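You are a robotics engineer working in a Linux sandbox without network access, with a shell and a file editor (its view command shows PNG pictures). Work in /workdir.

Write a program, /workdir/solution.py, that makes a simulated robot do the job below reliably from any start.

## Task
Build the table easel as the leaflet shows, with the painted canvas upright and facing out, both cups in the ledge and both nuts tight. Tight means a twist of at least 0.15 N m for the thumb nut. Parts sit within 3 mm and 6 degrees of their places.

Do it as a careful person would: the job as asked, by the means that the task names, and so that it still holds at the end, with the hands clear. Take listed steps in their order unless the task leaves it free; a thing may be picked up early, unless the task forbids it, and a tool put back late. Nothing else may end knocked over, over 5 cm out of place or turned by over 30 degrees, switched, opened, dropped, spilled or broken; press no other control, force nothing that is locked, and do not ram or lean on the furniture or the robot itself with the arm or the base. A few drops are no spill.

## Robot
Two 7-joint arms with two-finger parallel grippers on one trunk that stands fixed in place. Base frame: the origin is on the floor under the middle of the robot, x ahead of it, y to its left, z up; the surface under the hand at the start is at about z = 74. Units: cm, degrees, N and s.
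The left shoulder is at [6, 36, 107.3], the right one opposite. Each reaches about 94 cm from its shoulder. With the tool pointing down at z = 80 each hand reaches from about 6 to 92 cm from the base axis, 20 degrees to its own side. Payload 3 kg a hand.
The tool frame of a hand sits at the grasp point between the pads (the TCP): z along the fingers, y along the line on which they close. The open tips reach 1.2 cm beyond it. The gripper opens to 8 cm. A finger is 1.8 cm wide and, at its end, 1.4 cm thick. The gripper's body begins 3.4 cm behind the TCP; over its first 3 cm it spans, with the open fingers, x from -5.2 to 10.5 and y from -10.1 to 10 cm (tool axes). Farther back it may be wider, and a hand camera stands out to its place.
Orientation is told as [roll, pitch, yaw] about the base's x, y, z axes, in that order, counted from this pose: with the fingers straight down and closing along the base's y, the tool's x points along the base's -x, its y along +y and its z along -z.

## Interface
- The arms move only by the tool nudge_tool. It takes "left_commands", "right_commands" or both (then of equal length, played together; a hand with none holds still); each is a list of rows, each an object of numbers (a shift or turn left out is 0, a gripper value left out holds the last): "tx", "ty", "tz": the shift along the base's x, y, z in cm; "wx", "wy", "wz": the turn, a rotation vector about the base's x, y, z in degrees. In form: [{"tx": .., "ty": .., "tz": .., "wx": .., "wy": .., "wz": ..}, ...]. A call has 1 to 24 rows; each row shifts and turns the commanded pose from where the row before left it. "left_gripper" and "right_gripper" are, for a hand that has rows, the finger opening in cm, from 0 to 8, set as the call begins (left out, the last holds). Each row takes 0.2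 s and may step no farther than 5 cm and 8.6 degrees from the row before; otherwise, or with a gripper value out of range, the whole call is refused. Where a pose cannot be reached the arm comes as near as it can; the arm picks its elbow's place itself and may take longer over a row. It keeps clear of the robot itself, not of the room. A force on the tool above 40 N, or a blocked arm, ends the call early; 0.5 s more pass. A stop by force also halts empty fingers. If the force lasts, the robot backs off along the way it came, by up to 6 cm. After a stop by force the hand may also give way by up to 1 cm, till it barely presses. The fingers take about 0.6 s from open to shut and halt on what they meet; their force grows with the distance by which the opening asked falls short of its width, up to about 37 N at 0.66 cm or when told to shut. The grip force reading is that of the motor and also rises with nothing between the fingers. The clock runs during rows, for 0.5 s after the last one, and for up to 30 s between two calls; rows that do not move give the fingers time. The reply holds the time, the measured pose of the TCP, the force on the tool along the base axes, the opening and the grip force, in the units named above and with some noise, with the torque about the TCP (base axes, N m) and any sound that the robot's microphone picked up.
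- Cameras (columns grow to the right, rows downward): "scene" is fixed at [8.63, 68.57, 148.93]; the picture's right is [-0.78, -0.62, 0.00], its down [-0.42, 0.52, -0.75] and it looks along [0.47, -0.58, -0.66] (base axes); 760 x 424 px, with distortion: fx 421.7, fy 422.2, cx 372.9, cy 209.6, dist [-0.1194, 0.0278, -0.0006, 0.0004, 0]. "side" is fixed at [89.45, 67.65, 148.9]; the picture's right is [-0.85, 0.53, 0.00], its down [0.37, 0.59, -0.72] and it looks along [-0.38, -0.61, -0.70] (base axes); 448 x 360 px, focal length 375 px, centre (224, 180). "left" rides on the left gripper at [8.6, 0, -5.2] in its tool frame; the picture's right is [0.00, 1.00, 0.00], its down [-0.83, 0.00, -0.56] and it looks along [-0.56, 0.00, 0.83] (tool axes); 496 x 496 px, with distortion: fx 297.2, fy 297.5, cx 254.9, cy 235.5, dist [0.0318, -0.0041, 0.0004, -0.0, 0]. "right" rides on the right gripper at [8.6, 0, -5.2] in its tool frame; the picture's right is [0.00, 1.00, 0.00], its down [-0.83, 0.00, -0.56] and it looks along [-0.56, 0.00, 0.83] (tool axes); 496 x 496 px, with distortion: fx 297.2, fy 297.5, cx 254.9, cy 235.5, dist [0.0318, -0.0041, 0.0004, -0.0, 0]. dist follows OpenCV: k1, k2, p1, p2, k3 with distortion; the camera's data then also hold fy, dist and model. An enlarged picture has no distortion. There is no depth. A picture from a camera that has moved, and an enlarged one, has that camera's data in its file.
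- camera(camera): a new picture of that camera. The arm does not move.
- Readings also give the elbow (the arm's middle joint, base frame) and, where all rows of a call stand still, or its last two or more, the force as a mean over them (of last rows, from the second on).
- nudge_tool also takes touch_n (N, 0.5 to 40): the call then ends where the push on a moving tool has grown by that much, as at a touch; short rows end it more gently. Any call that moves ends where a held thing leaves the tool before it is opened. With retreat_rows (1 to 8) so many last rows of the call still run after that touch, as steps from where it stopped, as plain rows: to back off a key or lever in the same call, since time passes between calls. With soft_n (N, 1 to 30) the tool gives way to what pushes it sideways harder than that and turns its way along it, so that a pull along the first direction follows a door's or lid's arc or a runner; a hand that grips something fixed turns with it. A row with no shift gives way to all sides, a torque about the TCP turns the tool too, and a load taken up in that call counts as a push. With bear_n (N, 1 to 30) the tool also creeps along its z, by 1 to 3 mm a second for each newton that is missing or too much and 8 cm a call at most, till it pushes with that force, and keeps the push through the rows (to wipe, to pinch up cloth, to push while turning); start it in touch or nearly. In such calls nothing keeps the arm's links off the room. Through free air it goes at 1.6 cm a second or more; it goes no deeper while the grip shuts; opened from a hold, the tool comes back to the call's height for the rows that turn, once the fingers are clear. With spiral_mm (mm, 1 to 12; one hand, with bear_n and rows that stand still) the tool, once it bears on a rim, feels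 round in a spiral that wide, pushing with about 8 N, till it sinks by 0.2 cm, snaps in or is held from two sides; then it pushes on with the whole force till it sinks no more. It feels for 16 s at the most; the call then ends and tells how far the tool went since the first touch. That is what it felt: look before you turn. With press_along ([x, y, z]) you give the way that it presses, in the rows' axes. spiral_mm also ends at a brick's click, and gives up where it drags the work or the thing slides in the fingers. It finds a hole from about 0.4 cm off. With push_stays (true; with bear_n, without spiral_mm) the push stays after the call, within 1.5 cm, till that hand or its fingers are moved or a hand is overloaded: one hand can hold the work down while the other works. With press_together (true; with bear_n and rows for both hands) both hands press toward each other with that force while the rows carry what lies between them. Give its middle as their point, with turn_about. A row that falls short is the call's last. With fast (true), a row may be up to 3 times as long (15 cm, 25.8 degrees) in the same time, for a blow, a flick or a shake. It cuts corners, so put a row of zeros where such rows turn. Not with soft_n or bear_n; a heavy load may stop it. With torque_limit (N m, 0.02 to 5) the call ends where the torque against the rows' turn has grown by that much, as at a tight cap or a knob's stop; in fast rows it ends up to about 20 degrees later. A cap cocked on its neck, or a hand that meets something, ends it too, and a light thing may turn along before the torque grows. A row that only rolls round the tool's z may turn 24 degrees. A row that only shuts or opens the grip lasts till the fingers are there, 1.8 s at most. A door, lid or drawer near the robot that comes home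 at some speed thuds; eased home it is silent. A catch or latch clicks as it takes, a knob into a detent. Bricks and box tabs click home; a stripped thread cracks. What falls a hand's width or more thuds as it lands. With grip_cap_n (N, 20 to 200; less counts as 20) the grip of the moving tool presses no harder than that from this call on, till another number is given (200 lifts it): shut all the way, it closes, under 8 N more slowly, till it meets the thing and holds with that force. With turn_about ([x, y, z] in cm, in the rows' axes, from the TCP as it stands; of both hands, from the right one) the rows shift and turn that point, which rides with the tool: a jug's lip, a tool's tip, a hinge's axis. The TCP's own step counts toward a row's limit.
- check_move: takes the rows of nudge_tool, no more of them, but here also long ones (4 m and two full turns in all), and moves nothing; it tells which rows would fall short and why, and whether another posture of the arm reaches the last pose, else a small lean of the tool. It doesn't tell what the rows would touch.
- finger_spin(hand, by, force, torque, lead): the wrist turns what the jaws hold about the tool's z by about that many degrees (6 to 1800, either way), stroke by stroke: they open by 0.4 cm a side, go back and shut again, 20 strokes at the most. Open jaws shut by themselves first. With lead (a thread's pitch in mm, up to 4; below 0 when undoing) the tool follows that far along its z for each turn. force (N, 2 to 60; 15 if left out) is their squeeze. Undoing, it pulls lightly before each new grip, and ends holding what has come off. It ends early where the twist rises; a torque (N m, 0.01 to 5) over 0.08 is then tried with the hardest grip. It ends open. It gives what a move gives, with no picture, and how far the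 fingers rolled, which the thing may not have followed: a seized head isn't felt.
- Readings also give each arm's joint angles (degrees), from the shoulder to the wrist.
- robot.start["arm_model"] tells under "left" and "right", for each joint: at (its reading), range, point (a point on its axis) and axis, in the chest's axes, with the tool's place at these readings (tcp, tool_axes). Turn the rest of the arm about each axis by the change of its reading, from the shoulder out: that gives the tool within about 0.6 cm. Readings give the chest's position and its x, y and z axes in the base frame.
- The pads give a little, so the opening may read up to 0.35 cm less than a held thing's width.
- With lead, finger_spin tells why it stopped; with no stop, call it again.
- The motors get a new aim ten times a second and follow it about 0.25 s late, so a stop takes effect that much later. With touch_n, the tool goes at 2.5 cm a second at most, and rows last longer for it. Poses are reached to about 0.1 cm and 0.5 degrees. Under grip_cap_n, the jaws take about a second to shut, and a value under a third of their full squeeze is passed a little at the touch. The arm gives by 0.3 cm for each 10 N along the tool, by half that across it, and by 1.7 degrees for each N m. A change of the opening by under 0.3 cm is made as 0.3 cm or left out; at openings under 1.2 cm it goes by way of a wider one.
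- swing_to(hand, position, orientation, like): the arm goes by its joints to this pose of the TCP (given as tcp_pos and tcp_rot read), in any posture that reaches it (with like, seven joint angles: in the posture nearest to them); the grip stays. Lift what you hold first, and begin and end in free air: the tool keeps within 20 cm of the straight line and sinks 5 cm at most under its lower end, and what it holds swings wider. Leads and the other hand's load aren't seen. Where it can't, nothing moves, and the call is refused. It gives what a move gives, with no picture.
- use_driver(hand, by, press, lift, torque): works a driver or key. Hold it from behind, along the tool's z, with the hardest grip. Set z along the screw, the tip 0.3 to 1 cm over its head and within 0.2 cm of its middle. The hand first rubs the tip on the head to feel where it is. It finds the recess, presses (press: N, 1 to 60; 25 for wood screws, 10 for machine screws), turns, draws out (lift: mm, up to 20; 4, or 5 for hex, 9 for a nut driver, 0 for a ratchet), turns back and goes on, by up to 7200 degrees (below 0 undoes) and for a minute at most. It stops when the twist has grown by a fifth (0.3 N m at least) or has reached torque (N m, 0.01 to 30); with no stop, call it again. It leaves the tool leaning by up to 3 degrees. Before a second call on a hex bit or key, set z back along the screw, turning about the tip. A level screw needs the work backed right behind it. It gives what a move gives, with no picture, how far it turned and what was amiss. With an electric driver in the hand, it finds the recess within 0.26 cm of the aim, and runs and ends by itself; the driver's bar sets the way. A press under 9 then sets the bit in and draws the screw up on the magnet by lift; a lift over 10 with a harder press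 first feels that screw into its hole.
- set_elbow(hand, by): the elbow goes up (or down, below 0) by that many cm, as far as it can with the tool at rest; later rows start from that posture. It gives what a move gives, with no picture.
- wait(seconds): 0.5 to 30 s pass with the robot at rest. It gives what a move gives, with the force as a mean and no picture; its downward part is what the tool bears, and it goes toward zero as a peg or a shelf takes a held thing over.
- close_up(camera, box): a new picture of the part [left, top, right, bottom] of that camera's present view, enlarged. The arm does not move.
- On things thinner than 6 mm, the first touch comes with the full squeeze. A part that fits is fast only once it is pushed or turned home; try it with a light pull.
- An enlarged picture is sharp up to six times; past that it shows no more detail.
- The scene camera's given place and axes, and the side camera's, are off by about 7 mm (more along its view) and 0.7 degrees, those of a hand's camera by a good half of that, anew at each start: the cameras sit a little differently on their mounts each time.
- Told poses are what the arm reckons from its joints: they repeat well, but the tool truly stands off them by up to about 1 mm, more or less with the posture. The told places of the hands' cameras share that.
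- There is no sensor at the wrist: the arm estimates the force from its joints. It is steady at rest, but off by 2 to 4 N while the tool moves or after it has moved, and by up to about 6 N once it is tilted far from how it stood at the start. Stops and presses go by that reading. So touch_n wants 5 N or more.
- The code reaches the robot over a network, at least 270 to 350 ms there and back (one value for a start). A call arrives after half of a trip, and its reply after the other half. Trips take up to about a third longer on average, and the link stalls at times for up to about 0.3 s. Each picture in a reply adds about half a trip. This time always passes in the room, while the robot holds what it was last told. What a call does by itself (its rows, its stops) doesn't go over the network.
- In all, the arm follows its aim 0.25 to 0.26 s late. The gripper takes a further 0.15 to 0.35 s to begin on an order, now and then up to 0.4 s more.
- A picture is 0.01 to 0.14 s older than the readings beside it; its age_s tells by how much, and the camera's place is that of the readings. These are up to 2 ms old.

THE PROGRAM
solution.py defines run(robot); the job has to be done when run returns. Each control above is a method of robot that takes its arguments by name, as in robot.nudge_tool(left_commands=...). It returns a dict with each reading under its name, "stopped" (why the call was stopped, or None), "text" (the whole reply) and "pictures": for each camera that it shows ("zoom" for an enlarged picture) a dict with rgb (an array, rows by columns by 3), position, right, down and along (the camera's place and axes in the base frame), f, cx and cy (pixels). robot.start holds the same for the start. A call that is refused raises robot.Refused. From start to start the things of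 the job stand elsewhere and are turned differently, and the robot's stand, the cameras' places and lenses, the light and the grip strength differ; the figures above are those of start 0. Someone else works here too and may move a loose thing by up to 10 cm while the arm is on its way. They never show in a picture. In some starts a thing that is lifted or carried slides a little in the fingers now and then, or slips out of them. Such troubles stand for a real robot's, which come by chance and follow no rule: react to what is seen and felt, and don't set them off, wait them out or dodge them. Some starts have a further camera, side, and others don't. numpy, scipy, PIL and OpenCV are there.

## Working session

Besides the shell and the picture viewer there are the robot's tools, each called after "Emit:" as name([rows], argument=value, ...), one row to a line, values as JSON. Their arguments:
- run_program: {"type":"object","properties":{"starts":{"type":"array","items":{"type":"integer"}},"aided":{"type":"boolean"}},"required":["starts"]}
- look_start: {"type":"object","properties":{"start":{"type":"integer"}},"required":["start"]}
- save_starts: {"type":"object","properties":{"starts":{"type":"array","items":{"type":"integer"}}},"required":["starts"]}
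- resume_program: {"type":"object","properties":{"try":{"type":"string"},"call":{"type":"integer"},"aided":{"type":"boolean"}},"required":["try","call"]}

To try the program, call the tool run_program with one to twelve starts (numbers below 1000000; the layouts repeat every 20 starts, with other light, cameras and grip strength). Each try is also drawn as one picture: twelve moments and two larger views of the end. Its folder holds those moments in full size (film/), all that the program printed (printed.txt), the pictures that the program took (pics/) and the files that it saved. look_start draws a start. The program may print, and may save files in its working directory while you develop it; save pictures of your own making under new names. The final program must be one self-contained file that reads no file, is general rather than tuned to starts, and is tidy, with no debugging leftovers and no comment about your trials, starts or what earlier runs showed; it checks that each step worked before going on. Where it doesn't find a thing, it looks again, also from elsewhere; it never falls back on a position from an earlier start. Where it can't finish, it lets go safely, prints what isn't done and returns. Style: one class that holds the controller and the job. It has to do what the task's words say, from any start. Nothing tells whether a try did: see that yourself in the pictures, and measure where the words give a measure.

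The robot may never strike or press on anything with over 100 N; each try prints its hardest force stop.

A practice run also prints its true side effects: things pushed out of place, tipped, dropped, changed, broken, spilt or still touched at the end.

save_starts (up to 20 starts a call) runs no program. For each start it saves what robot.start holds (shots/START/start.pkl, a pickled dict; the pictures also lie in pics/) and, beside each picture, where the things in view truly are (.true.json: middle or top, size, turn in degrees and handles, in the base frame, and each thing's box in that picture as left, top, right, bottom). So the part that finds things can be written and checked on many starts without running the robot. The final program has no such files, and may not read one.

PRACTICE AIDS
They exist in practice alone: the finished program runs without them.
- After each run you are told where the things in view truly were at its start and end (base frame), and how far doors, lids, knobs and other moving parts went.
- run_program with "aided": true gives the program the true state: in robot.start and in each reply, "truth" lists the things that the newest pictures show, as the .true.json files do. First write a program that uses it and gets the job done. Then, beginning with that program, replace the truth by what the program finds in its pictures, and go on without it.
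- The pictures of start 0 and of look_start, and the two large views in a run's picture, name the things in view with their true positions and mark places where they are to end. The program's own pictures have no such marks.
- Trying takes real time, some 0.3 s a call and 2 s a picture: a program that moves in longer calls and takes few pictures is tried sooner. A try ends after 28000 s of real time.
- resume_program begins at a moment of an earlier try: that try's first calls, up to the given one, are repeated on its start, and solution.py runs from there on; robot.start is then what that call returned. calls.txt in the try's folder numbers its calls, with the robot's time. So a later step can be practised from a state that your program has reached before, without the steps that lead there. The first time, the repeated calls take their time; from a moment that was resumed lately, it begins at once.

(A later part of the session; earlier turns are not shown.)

```bash
cd /workdir && wc -l src/*.py && cat src/a_model.py
```

```text
  295 src/a_model.py
  259 src/b_motion.py
    5 src/build.py
  209 src/c_vision.py
  168 src/d_find.py
   21 src/devtools.py
  110 src/e_plan.py
  249 src/f_handle.py
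   34 src/g_job.py
   97 src/x_dev.py
   15 src/x_run1.py
   14 src/x_survey.py
   18 src/x_t.py
 1494 total
"""Builds the table easel with two arms, guided by the hand cameras and by touch.

Lengths are in cm, angles in degrees, forces in N. A pose is a 4 x 4 matrix. The easel's axes
are x across, y to the back and z up, and each part has these axes once it is in its place.
"""
import itertools
from types import SimpleNamespace as Record

import cv2
import numpy as np
from scipy import ndimage
from scipy.spatial import ConvexHull
from scipy.spatial.transform import Rotation

X, Y, Z = np.eye(3)
HANDS = ("left", "right")
OTHER = {"left": "right", "right": "left"}
SIDE = {"left": 1, "right": -1}
TOOL_DOWN = np.diag([-1.0, 1.0, -1.0, 1.0])
TABLE_TOP = 74.0
BOARD_THICKNESS = 0.9
BACK_OFF = 8.0
CELL = 0.35
GRID_SIZE = (260, 420)
GRID = (12 + CELL * np.arange(GRID_SIZE[0]), -62 + CELL * np.arange(GRID_SIZE[1]))
SURVEY_SPOTS = {"left": [(42, 46, 121), (62, 38, 121), (42, 14, 121)],
                "right": [(42, -20, 121), (62, -26, 121), (57, -3, 120)]}


# ---------------------------------------------------------------- poses

def pose(shift=(0, 0, 0), turn=(0, 0, 0)):
    """The pose with this origin and this rotation vector."""
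    matrix = np.eye(4)
    matrix[:3, :3] = cv2.Rodrigues(np.radians(np.array(turn, float)))[0]
    matrix[:3, 3] = shift
    return matrix


def inverse(frame):
    return np.linalg.inv(frame)


def apply(frame, points):
    return np.asarray(points, float) @ frame[:3, :3].T + frame[:3, 3]


def length(vector):
    return np.linalg.norm(vector, axis=-1)


def unit(vector):
    vector = np.asarray(vector, float)
    return vector / np.maximum(length(vector), 1e-9)[..., None]


def shifted(frame, shift):
    return pose(shift) @ frame


def placed_at(frame, origin):
    return shifted(frame, origin - frame[:3, 3])


def difference(start, end):
    """The shift and the rotation vector that lead from one pose to another."""
    turn = Rotation.from_matrix(end[:3, :3] @ start[:3, :3].T).as_rotvec(degrees=True)
    return end[:3, 3] - start[:3, 3], turn


def between(start, end, share):
    shift, turn = difference(start, end)
    return placed_at(pose(turn=turn * share) @ start, start[:3, 3] + shift * share)


def swing(start, end):
    """The smallest rotation vector that turns one direction into another."""
    axis = np.cross(start, end)
    return unit(axis) * np.degrees(np.arctan2(length(axis), np.dot(start, end)))


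def frame_of(origin, z_axis, x_towards):
    z_axis = unit(z_axis)
    y_axis = unit(np.cross(z_axis, x_towards))
    matrix = np.eye(4)
    matrix[:3] = np.column_stack([np.cross(y_axis, z_axis), y_axis, z_axis, origin])
    return matrix


def heading(frame):
    return np.degrees(np.arctan2(frame[1, 0], frame[0, 0]))


# ---------------------------------------------------------------- shapes

def solid(corners):
    """A convex body: its corners, its planes and its edges with their two face normals."""
    corners = np.unique(np.round(corners, 5), axis=0)
    hull = ConvexHull(corners)
    edges = []
    for face, neighbours in enumerate(hull.neighbors):
        for k, other in enumerate(neighbours):
            normals = hull.equations[[face, other], :3]
            if other > face and normals[0] @ normals[1] < 0.9999:
                edges.append((*corners[np.delete(hull.simplices[face], k)], *normals))
    return Record(corners=corners, planes=np.unique(hull.equations.round(4), axis=0),
                  edges=edges, faces=corners[hull.simplices])


def rectangle(x, y, width, depth):
    return np.array([x, y]) + np.array([[-1, -1], [1, -1], [1, 1], [-1, 1]]) * [width, depth] / 2


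def circle(x, y, radius, sides=24):
    angles = np.arange(sides) * 2 * np.pi / sides
    return np.column_stack([x + radius * np.cos(angles), y + radius * np.sin(angles)])


def prism(outline, bottom, top, bevels=(0, 0), frame=np.eye(4)):
    """A solid over an outline, with its lower and upper end bevelled."""
    middle, half = outline.mean(0), np.ptp(outline, axis=0) / 2
    levels = [(bottom, bevels[0]), (bottom + bevels[0], 0), (top - bevels[1], 0), (top, bevels[1])]
    return solid(apply(frame, [[*(middle + (point - middle) * (1 - inset / half)), z]
                               for z, inset in levels for point in outline]))


def rim(outline, z, facing=1):
    """The edges round a hole in a level face."""
    points = np.column_stack([outline, np.full(len(outline), z)])
    return [(a, b, facing * Z, facing * Z) for a, b in zip(points, np.roll(points, 1, axis=0))]


def depth_in(planes, points):
    """How far points lie outside a convex body; below zero inside."""
    return (points @ planes[:, :3].T + planes[:, 3]).max(axis=1)


def surface_points(solids, spacing=0.7):
    points = []
    for a, b, c in np.concatenate([body.faces for body in solids]):
        steps = int(max(length(b - a), length(c - a), length(c - b)) / spacing) + 1
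        u, v = np.mgrid[:steps + 1, :steps + 1].reshape(2, -1) / steps
        points.append((a + np.outer(u, b - a) + np.outer(v, c - a))[u + v <= 1.001])
    points = np.concatenate(points)
    keep = np.unique(np.round(points / spacing), axis=0, return_index=True)[1]
    return np.concatenate([points[keep]] + [body.corners for body in solids])


def shape(solids, rims=(), plain=(), colour=None, **more):
    """A part's model: points on the edges that a camera can find, and its bulk.

    Plain solids add to the bulk but give no edges.
    """
    bodies = list(solids) + list(plain)
    edges = [(body, edge) for body in solids for edge in body.edges] + [(None, e) for e in rims]
    rows = []
    for number, (owner, (a, b, first, second)) in enumerate(edges):
        count = int(np.ceil(length(b - a) / min(0.6, 0.2 + 0.03 * length(b - a))))
        points = a + np.outer((np.arange(count) + 0.5) / count, b - a)
        for body in bodies:
            if owner is not None and body is not owner:
                points = points[depth_in(body.planes, points) > 0.07]
        rows += [[*p, *unit(b - a), *first, *second, number] for p in points]
    rows = np.array(rows)
    corners = np.concatenate([body.corners for body in bodies])
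    normals = rows[:, 6:12].reshape(-1, 2, 3)
    bend = (normals[:, 0] * normals[:, 1]).sum(1)
    return Record(solids=bodies, points=rows[:, :3], along=rows[:, 3:6], normals=normals,
                  edge=rows[:, 12].astype(int), sharp=(bend < 0.8) | (bend > 0.9999),
                  corners=corners, middle=(corners.min(0) + corners.max(0)) / 2,
                  size=length(np.ptp(corners, axis=0)), colour=colour, **more)


def gripper_solids(opening):
    """The hand in its tool frame; the first two solids are the finger tips."""
    solids = [prism(rectangle(0, s * (opening / 2 + 0.7), 1.8, 1.4), -0.95, 1.2) for s in (-1, 1)]
    for s in (-1, 1):
        solids.append(solid([[x, s * (opening / 2 + y), z] for x in (-0.95, 0.95) for y, z in
                             [(0.7, -0.9), (1.4, -0.9), (2.6, -2.4), (2.6, -3.4), (1.2, -3.4)]]))
    return solids + HAND_BODY


HAND_BODY = [
    prism(rectangle(0, 0, 3.9, 20.6), -11.2, -3.4),
    prism(rectangle(-4.05, 0, 2.4, 3.4), -8.2, -4.45),
    prism(rectangle(0, 0.7, 4.6, 19.6), -15.3, -11.2),
    prism(circle(0, 0, 4.7, 10), -25.0, -11.0),
    prism(rectangle(0, 0, 1.1, 1.1), 0, 5.8, frame=pose((2.8, 0, -9.7), (0, 69, 0))),
    prism(rectangle(0, 0, 2.8, 2.9), -1.2, 1.2, frame=pose((9.0, 0, -6.75), (0, -34, 0))),
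]


def grasp(point, approach, camera_side, tilt, width):
    """A hold on a part: the tool's pose in the part's frame, and the width between the pads.

    A tilt above zero raises the camera away from the part, one below zero lowers it.
    """
    frame = frame_of(point, approach, camera_side) @ pose(turn=(0, tilt, 0))
    return Record(frame=frame, width=width, play=1.6)


def part_shapes():
    """The parts as the leaflet names them.

    rests: the part's axes that can point up when it lies loose; turns: turns about z that
    leave it the same; grasps: holds that can put it in its place; lifts: further holds that
    only get it off the table; lead: how far it goes in.
    """
    both = (-1, 1)
    quarters = [pose(turn=(0, 0, angle))[:3, :3] for angle in (0, 90, 180, 270)]
    twelfths = [pose(turn=(0, 0, angle))[:3, :3] for angle in range(0, 360, 30)]
    holes = [(0, 1.28, 1.28), (-3.1, 0.88, 2.68), (3.1, 0.88, 2.68), (-7.7, 1.08, 1.08)]
    brace_side = np.array([[-2.2, 0], [2.1, 0], [2.1, 4], [-0.4, 4], [-2.2, 1]])
    return {
        "base": shape(
            [prism(rectangle(6 * s, 0, 3, 19), 0, 2.6) for s in both],
            [e for s in both for y, w, d in holes for e in rim(rectangle(6 * s, y, w, d), 2.6)],
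            [prism(rectangle(0, 0, 9, 3.2), 0, 2.2), prism(rectangle(0, 7.8, 9, 2.4), 0, 2.2)],
            "warm", count=1, rests=[Z], turns=[0], lead=0, lifts=[],
            grasps=[grasp((0, 0, 1.5), -Z, s * X, 0, 3.2) for s in both]
            + [grasp((6 * r, 0.8, 1.5), -Z, s * Y, 0, 3) for r in both for s in both]),
        "stretcher": shape(
            [prism(rectangle(0, 0, 15, 1.8), 0, 1.6, (0.05, 0.05))]
            + [prism(rectangle(6 * s, 0, 1, 1), -1, 0, (0.12, 0)) for s in both],
            colour="warm", count=1, rests=[Y, Z, -Z], turns=[0, 180], lead=1.0,
            grasps=[grasp((0, 0, 1.2), -Z, s * X, 0, 1.8) for s in both],
            lifts=[grasp((3.8 * s, 0.75 * up, 0.8), -up * Y, -s * X, tilt, 1.6)
                   for tilt in (35, 25) for s in both for up in both]
            + [grasp((3.8 * s, 0, 0.05), Z, -s * X, 25, 1.8) for s in both]),
        "upright": shape(
            [prism(rectangle(0, 0, 1.8, 1.8), 0, 19.8, (0.05, 0.3)),
             prism(rectangle(0, 0, 1.2, 1.2), -1.6, 0, (0.14, 0))],
            plain=[prism(circle(0, 0, 0.12, 4), 19.8, 22.6)],
            colour="warm", count=2, rests=[Y], turns=[0, 90, 180, 270], lead=1.6, lifts=[],
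            grasps=[grasp(q @ (0, 0.75, 8), q @ -Y, -Z, tilt, 1.8)
                    for tilt in (30, 20) for q in quarters]),
        "brace": shape(
            [solid([[0.7 * s, y, z] for s in both for y, z in brace_side]),
             prism(rectangle(0, 0, 0.8, 2.6), -1, 0, (0.12, 0))],
            colour="warm", count=4, rests=[X, -X, -Y, -Z], turns=[0], lead=1.0,
            grasps=[grasp((0, -0.25, 2.8), -Z, -Y, -34, 1.4)],
            lifts=[grasp((0.8 * s, -0.05, 0.6), -s * X, side * Z, tilt, 4.3)
                   for side, tilt in ((-1, -12), (-1, -3), (1, 0)) for s in both]
            + [grasp((0, 0, 1.6), Y, Z, 0, 1.4), grasp((0, 0.8, 0.8), Z, Y, 0, 1.4)]),
        "ledge": shape(
            [prism(rectangle(0, 0, 27, 5.6), 0, 1.8)],
            rim(rectangle(0, -1.15, 15.2, 1.7), 1.8)
            + [e for s in both for e in rim(circle(11 * s, 0, 1.6), 1.8)
               + rim(rectangle(6 * s, 1, 1.92, 1.92), 1.8)
               + rim(rectangle(6 * s, 1, 1.92, 1.92), 0, -1)],
            colour="warm", count=1, rests=[Z], turns=[0], lead=15.8,
            lifts=[grasp((0, 0, 1.6), -Z, s * X, 0, 5.6) for s in both],
            grasps=[grasp((10.6 * s, 0, 1.7), -Z, s * X, -25, 5.6) for s in both]),
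        "canvas": shape(
            [prism(rectangle(0, 0, 15, 1.6), 0, 15)],
            colour="white", count=1, rests=[Z], turns=[0], lead=1.0, lifts=[],
            grasps=[grasp((1.5 * s, 0, 13.9), -Z, s * X, 0, 1.6) for s in both]),
        "rail": shape(
            [prism(rectangle(0, 0, 17, 5), 0, 1.8)],
            [e for s in both for z, facing in ((1.8, 1), (0, -1))
             for e in rim(circle(6 * s, 1.2, 0.42, 16), z, facing)],
            colour="warm", count=1, rests=[Z], turns=[0], lead=2.8, lifts=[],
            grasps=[grasp((0, 0, 1.5), -Z, s * X, 0, 5) for s in both]),
        "nut": shape(
            [prism(circle(0, 0, 1.23), 0, 1.2, (0.08, 0.08))], rim(circle(0, 0, 0.335, 12), 1.2),
            colour="warm", count=2, rests=[Z], turns=range(0, 360, 30), lead=0.9, lifts=[],
            grasps=[grasp((0, 0, 1.45), -Z, q @ X, 0, 2.45) for q in twelfths]),
        "cup": shape(
            [prism(circle(0, 0, 1.5), 0, 3.4)], rim(circle(0, 0, 1.4), 3.4),
            count=2, rests=[Z, X, -Z], turns=range(0, 360, 30), lead=1.0,
            lifts=[grasp(2.4 * Z, -Z, q @ X, 0, 3) for q in twelfths]
            + [grasp(1.7 * Z, -X, s * Z, 0, 3) for s in both],
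            grasps=[grasp((offset * q @ X) + 2.4 * Z, -Z, q @ X, tilt, 3)
                    for tilt, offset in ((-30, 0), (-48, 0.15)) for q in twelfths]),
    }


SHAPES = part_shapes()
SHAPES["board"] = shape([prism(rectangle(0, 0, 82, 30), 0, BOARD_THICKNESS)], turns=[0, 180])
SHAPES["leaflet"] = shape([solid([[x, y, z] for x in (-21, 21) for y, z in
                                  [(0, 0), (13, 26.5), (19.3, 0)]])], turns=[0])
SHAPES["holder"] = shape([prism(rectangle(0, 0, 8, 4), 0, 1)])
SHAPES["stud"] = shape([prism(circle(0, 0, 0.28, 16), 19.8, 22.6, (0, 0.07))])
WORK_SPACE = prism(rectangle(0, 0, 31, 25), -2, 10)

# The leaflet's steps, each with its part's pose on the base.
STEPS = (
    [("stretcher", pose((0, -7.7, 2.6)))]
    + [("upright", pose((x, 0, 2.6))) for x in (6, -6)]
    + [("brace", pose((x, 0, 2.6), (0, 0, yaw)) @ pose((0, -3.1, 0)))
       for yaw in (0, 180) for x in (6, -6)]
    + [("ledge", pose((0, -1, 6.6))), ("canvas", pose((0, -2.15, 7.5))),
       ("rail", pose((0, -1.2, 22.5)))]
    + [("nut", pose((x, 0, 24.3))) for x in (6, -6)]
    + [("cup", pose((x, -1, 7.4))) for x in (11, -11)])
```

```bash
cd /workdir && cat src/b_motion.py
```

```text
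class EaselBuilder:
    """The controller and the job. A step that goes wrong raises RuntimeError and is tried again."""

    def __init__(self, robot):
        self.robot = robot
        self.readings = robot.start
        self.bias = {hand: np.eye(4) for hand in HANDS}
        self.arms = robot.start["arm_model"]
        self.chest = np.array(robot.start["chest position"])
        self.lens = {hand: robot.start["pictures"][hand] for hand in HANDS}
        self.mount = {hand: inverse(self.tool(hand)) @ self.told_camera(self.lens[hand])
                      for hand in HANDS}
        self.mount_error = {hand: np.eye(4) for hand in HANDS}
        self.body_points = surface_points(HAND_BODY)
        self.finger_points = surface_points(gripper_solids(0)[1:4:2], 0.4)
        self.part_points = {kind: surface_points(SHAPES[kind].solids) for kind in SHAPES}
        self.random = np.random.default_rng(0)
        self.things = []
        self.base = None
        self.board = None
        self.table = None

    # ------------------------------------------------------------ what is where

    def tool(self, hand):
        frame = pose(self.readings[f"{hand}_tcp_pos"])
        angles = self.readings[f"{hand}_tcp_rot"]
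        frame[:3, :3] = Rotation.from_euler("xyz", angles, degrees=True).as_matrix()
        return frame @ TOOL_DOWN @ self.bias[hand]

    def opening(self, hand):
        return self.readings[f"{hand}_opening"]

    def add_thing(self, kind, place):
        """A thing's place counts from its carrier: the room (None), a hand or "base"."""
        self.things.append(Record(kind=kind, shape=SHAPES[kind], place=place, carrier=None))
        return self.things[-1]

    def frame(self, carrier, view=None):
        """A carrier's pose, now or when the view was taken."""
        if carrier in HANDS:
            return view.frames[carrier] if view else self.tool(carrier)
        return self.base.place if carrier == "base" else np.eye(4)

    def where(self, thing):
        return self.frame(thing.carrier) @ thing.place

    def hand_to(self, carrier, thing):
        thing.place = inverse(self.frame(carrier)) @ self.where(thing)
        thing.carrier = carrier

    def held(self, hand):
        return next((thing for thing in self.things if thing.carrier == hand), None)

    def loose(self, kind):
        return [thing for thing in self.things if thing.kind == kind and thing.carrier is None]

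    def surface_under(self, point):
        local = np.abs(apply(inverse(self.board.place), point))
        return self.board.place[2, 3] + BOARD_THICKNESS * (local[0] < 41 and local[1] < 15)

    # ------------------------------------------------------------ reach and clearance

    def arm_pose(self, hand, joints):
        """The tool's pose and each joint's point and axis at these joint angles."""
        arm = self.arms[hand]
        frame, points, axes = pose(self.chest), [], []
        for point, axis, angle in zip(arm["point"], arm["axis"], joints - arm["at"]):
            points.append(apply(frame, point))
            axes.append(frame[:3, :3] @ axis)
            turn = pose(turn=np.multiply(axis, angle))
            turn[:3, 3] = point - turn[:3, :3] @ point
            frame = frame @ turn
        tool = frame_of(arm["tcp"], arm["tool_axes"][2], arm["tool_axes"][0])
        return frame @ tool, np.array(points), np.array(axes)

    def lean_and_yaw(self, hand, tool):
        """Splits the tool's turn into a lean and a yaw within the last joint's range."""
        lean = swing(-Z, tool[:3, 2])
        yaw = heading(pose(turn=-lean) @ tool @ TOOL_DOWN)
        out = tool[:3, 3] - 20 * tool[:3, 2] - self.arms[hand]["point"][0]
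        bearing = np.degrees(np.arctan2(out[1], out[0]))
        middle = bearing + SIDE[hand] * np.mean(self.arms[hand]["range"][6])
        return lean, middle + (yaw - middle + 180) % 360 - 180, bearing

    def posture(self, hand, tool):
        """Joint angles with the elbow up that reach this pose, or None."""
        low, high = np.transpose(self.arms[hand]["range"]) + np.array([[6], [-6]])
        low[3] += 28
        lean, yaw, bearing = self.lean_and_yaw(hand, tool)
        easy = np.array([-SIDE[hand] * bearing, 15, 0, 110, 0, 55, SIDE[hand] * (yaw - bearing)])
        joints = np.clip(easy, low, high)
        for step in range(45):
            aim = pose(turn=-lean * max(0, 1 - step / 8)) @ tool
            now, points, axes = self.arm_pose(hand, joints)
            shift, turn = difference(now, placed_at(aim, tool[:3, 3]))
            if step > 10 and length(shift) < 0.1 and length(turn) < 0.3:
                return joints
            jacobian = np.vstack([np.radians(np.cross(axes, now[:3, 3] - points)).T, axes.T / 2])
            solver = jacobian.T @ np.linalg.inv(jacobian @ jacobian.T + 0.002 * np.eye(6))
            comfort = (np.clip(joints, low + 15, high - 15) - joints) * 0.5 + (easy - joints) * 0.03
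            comfort *= step < 25
            change = solver @ (np.r_[shift, turn / 2] - jacobian @ comfort) + comfort
            joints = np.clip(joints + change / max(1, np.abs(change).max() / 15), low, high)
        return None

    def strain(self, hand, tools, bodies=()):
        """A cost for how awkward these poses are for the arm; infinite out of reach."""
        low, high = np.transpose(self.arms[hand]["range"])
        worst = 0
        for tool in tools:
            joints = self.posture(hand, tool)
            if joints is None:
                return np.inf
            play = np.minimum(joints - low, high - joints) - [0, 0, 0, 30, 0, 0, 0]
            points = self.arm_pose(hand, joints)[1]
            forearm = np.concatenate([np.linspace(points[3], points[5], 12), points[6:]])
            room = self.clearance(forearm, bodies, enough=9)
            if room < 5:
                return np.inf
            worst = max(worst, (np.clip(1 - play / 35, 0, 1) ** 2).sum() + abs(joints[2]) / 100
                        + (9 - room) ** 2 / 8)
        return worst

    def hand_points(self, opening):
        finger = self.finger_points + opening / 2 * Y
        return np.concatenate([self.body_points, finger, finger * [1, -1, 1]])

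    @staticmethod
    def bodies(solids, frame, owner=None):
        """Solids set at a pose, each with a sphere round it."""
        result = []
        for body in solids:
            corners = apply(frame, body.corners)
            middle = corners.mean(0)
            result.append(Record(planes=body.planes @ inverse(frame), corners=corners, owner=owner,
                                 middle=middle, radius=length(corners - middle).max()))
        return result

    def obstacles(self, without=(), hands=()):
        """The things in the room, and these hands."""
        bodies = [body for thing in self.things if not any(thing is t for t in without)
                  for body in self.bodies(thing.shape.solids, self.where(thing), thing)]
        for hand in hands:
            bodies += self.bodies(gripper_solids(self.opening(hand)), self.tool(hand), hand)
        return bodies

    @staticmethod
    def clearance(points, bodies, floor=TABLE_TOP, enough=3.0):
        """How far these points stay from the table and from these bodies."""
        least = min(enough, points[:, 2].min() - floor)
        low, high = points.min(0) - enough, points.max(0) + enough
        for body in bodies:
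            if (body.corners.max(0) > low).all() and (body.corners.min(0) < high).all():
                near = points[length(points - body.middle) < body.radius + enough]
                if len(near):
                    least = min(least, depth_in(body.planes, near).min())
        return least

    # ------------------------------------------------------------ moving

    def act(self, control, **arguments):
        """Calls a control of the robot; returns why it stopped, if it did."""
        try:
            reply = getattr(self.robot, control)(**arguments)
        except self.robot.Refused as refusal:
            raise RuntimeError(f"{control} was refused: {refusal}") from refusal
        self.readings = {**self.readings, **reply}
        return reply["stopped"]

    def rows(self, hand, path, step=np.inf, turn_step=np.inf):
        """The shifts and turns that take the tool through these poses."""
        rows, last = [], self.tool(hand)
        for goal in path:
            shift, turn = difference(last, goal)
            count = int(max(length(shift) / step, length(turn) / turn_step)) + 1
            values = (np.r_[shift, turn] / count).tolist()
            rows += [dict(zip(("tx", "ty", "tz", "wx", "wy", "wz"), values))] * count
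            last = goal
        return rows

    def follow(self, hand, path, step=3.5, grip=None, rest=2, **options):
        """Takes the tool through these poses; returns why it stopped, if it did."""
        rows = self.rows(hand, path, step, 7) + [{"tz": 0.0}] * rest
        if grip is not None:
            options[f"{hand}_gripper"] = float(min(grip, 8))
        for first in range(0, len(rows), 24):
            stopped = self.act("nudge_tool", **{f"{hand}_commands": rows[first:first + 24]},
                               **options)
            if stopped:
                return stopped
        return None

    def can_follow(self, hand, path):
        rows = self.rows(hand, path[::-(len(path) // 24 + 1)][::-1])
        return "would fall short" not in self.robot.check_move(**{f"{hand}_commands": rows})["text"]

    def settle(self, hand, goal):
        """Takes out the small error that a move leaves."""
        for _ in range(3):
            shift, turn = difference(self.tool(hand), goal)
            if length(shift) < 0.035 and length(turn) < 0.2:
                break
            self.follow(hand, [goal], step=1)

    def route(self, hand, goal, height):
        """Poses that rise to a height, cross over while turning, and come down on the goal."""
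        start = self.tool(hand)
        (lean0, yaw0, _), (lean1, yaw1, _) = (self.lean_and_yaw(hand, t) for t in (start, goal))
        first, last = (np.maximum(t[:3, 3], [-np.inf, -np.inf, height]) for t in (start, goal))
        count = int(max(length(last - first) / 3.3,
                        (abs(yaw1 - yaw0) + length(lean1 - lean0)) / 6.8)) + 1
        across = [pose(first + (last - first) * s, lean0 + (lean1 - lean0) * s)
                  @ pose(turn=(yaw0 + (yaw1 - yaw0) * s) * Z) @ TOOL_DOWN
                  for s in np.linspace(0, 1, count + 1)]
        rise, fall = int((first[2] - start[2, 3] + 3) / 3.2), int((last[2] - goal[2, 3] + 3) / 3.2)
        return ([between(start, across[0], k / rise) for k in range(1, rise)] + across
                + [between(across[-1], goal, k / fall) for k in range(1, fall)] + [goal] * (fall > 0))

    def travel(self, hand, goal, grip=None):
        """Goes to a pose by the lowest route that is clear of everything known."""
        load = self.held(hand)
        points = self.hand_points(max(self.opening(hand), min(grip or 0, 8)))
        if load:
            points = np.concatenate([points, apply(load.place, self.part_points[load.kind])])
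        bodies = self.obstacles([load], [OTHER[hand]])
        start = self.tool(hand)
        ends = [self.clearance(apply(tool, points), bodies) for tool in (start, goal)]
        lowest = min(start[2, 3], goal[2, 3])
        for height in [0, *np.arange(lowest + 4, 135, 4)]:
            path = self.route(hand, goal, height)
            for tool in path:
                away = [length(tool[:3, 3] - t[:3, 3]) + length(difference(t, tool)[1]) / 10
                        for t in (start, goal)]
                needed = min(2.5, *(end - 0.15 + 0.1 * far for end, far in zip(ends, away)))
                if self.clearance(apply(tool, points), bodies) < needed:
                    break
            else:
                if self.can_follow(hand, path):
                    break
        else:
            raise RuntimeError(f"the {hand} hand has no clear route")
        stopped = self.follow(hand, path, grip=grip)
        shift, turn = difference(self.tool(hand), goal)
        if stopped or length(shift) > 1 or length(turn) > 4:
            raise RuntimeError(f"the {hand} hand did not arrive ({stopped or 'out of reach'})")

    def park(self, hand):
        """Puts a hand out of the other one's way, with its elbow up."""
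        position, yaw = (58, 58 * SIDE[hand], 112), 20 * SIDE[hand]
        goal = pose(position, yaw * Z) @ TOOL_DOWN
        if length(self.tool(hand)[:3, 3] - position) > 3:
            self.travel(hand, goal)
        joints = self.posture(hand, goal)
        if np.abs(joints - self.readings[f"{hand}_joint angles"]).max() > 20:
            self.act("swing_to", hand=hand, position=list(position), orientation=[0, 0, yaw],
                     like=joints.tolist())
```

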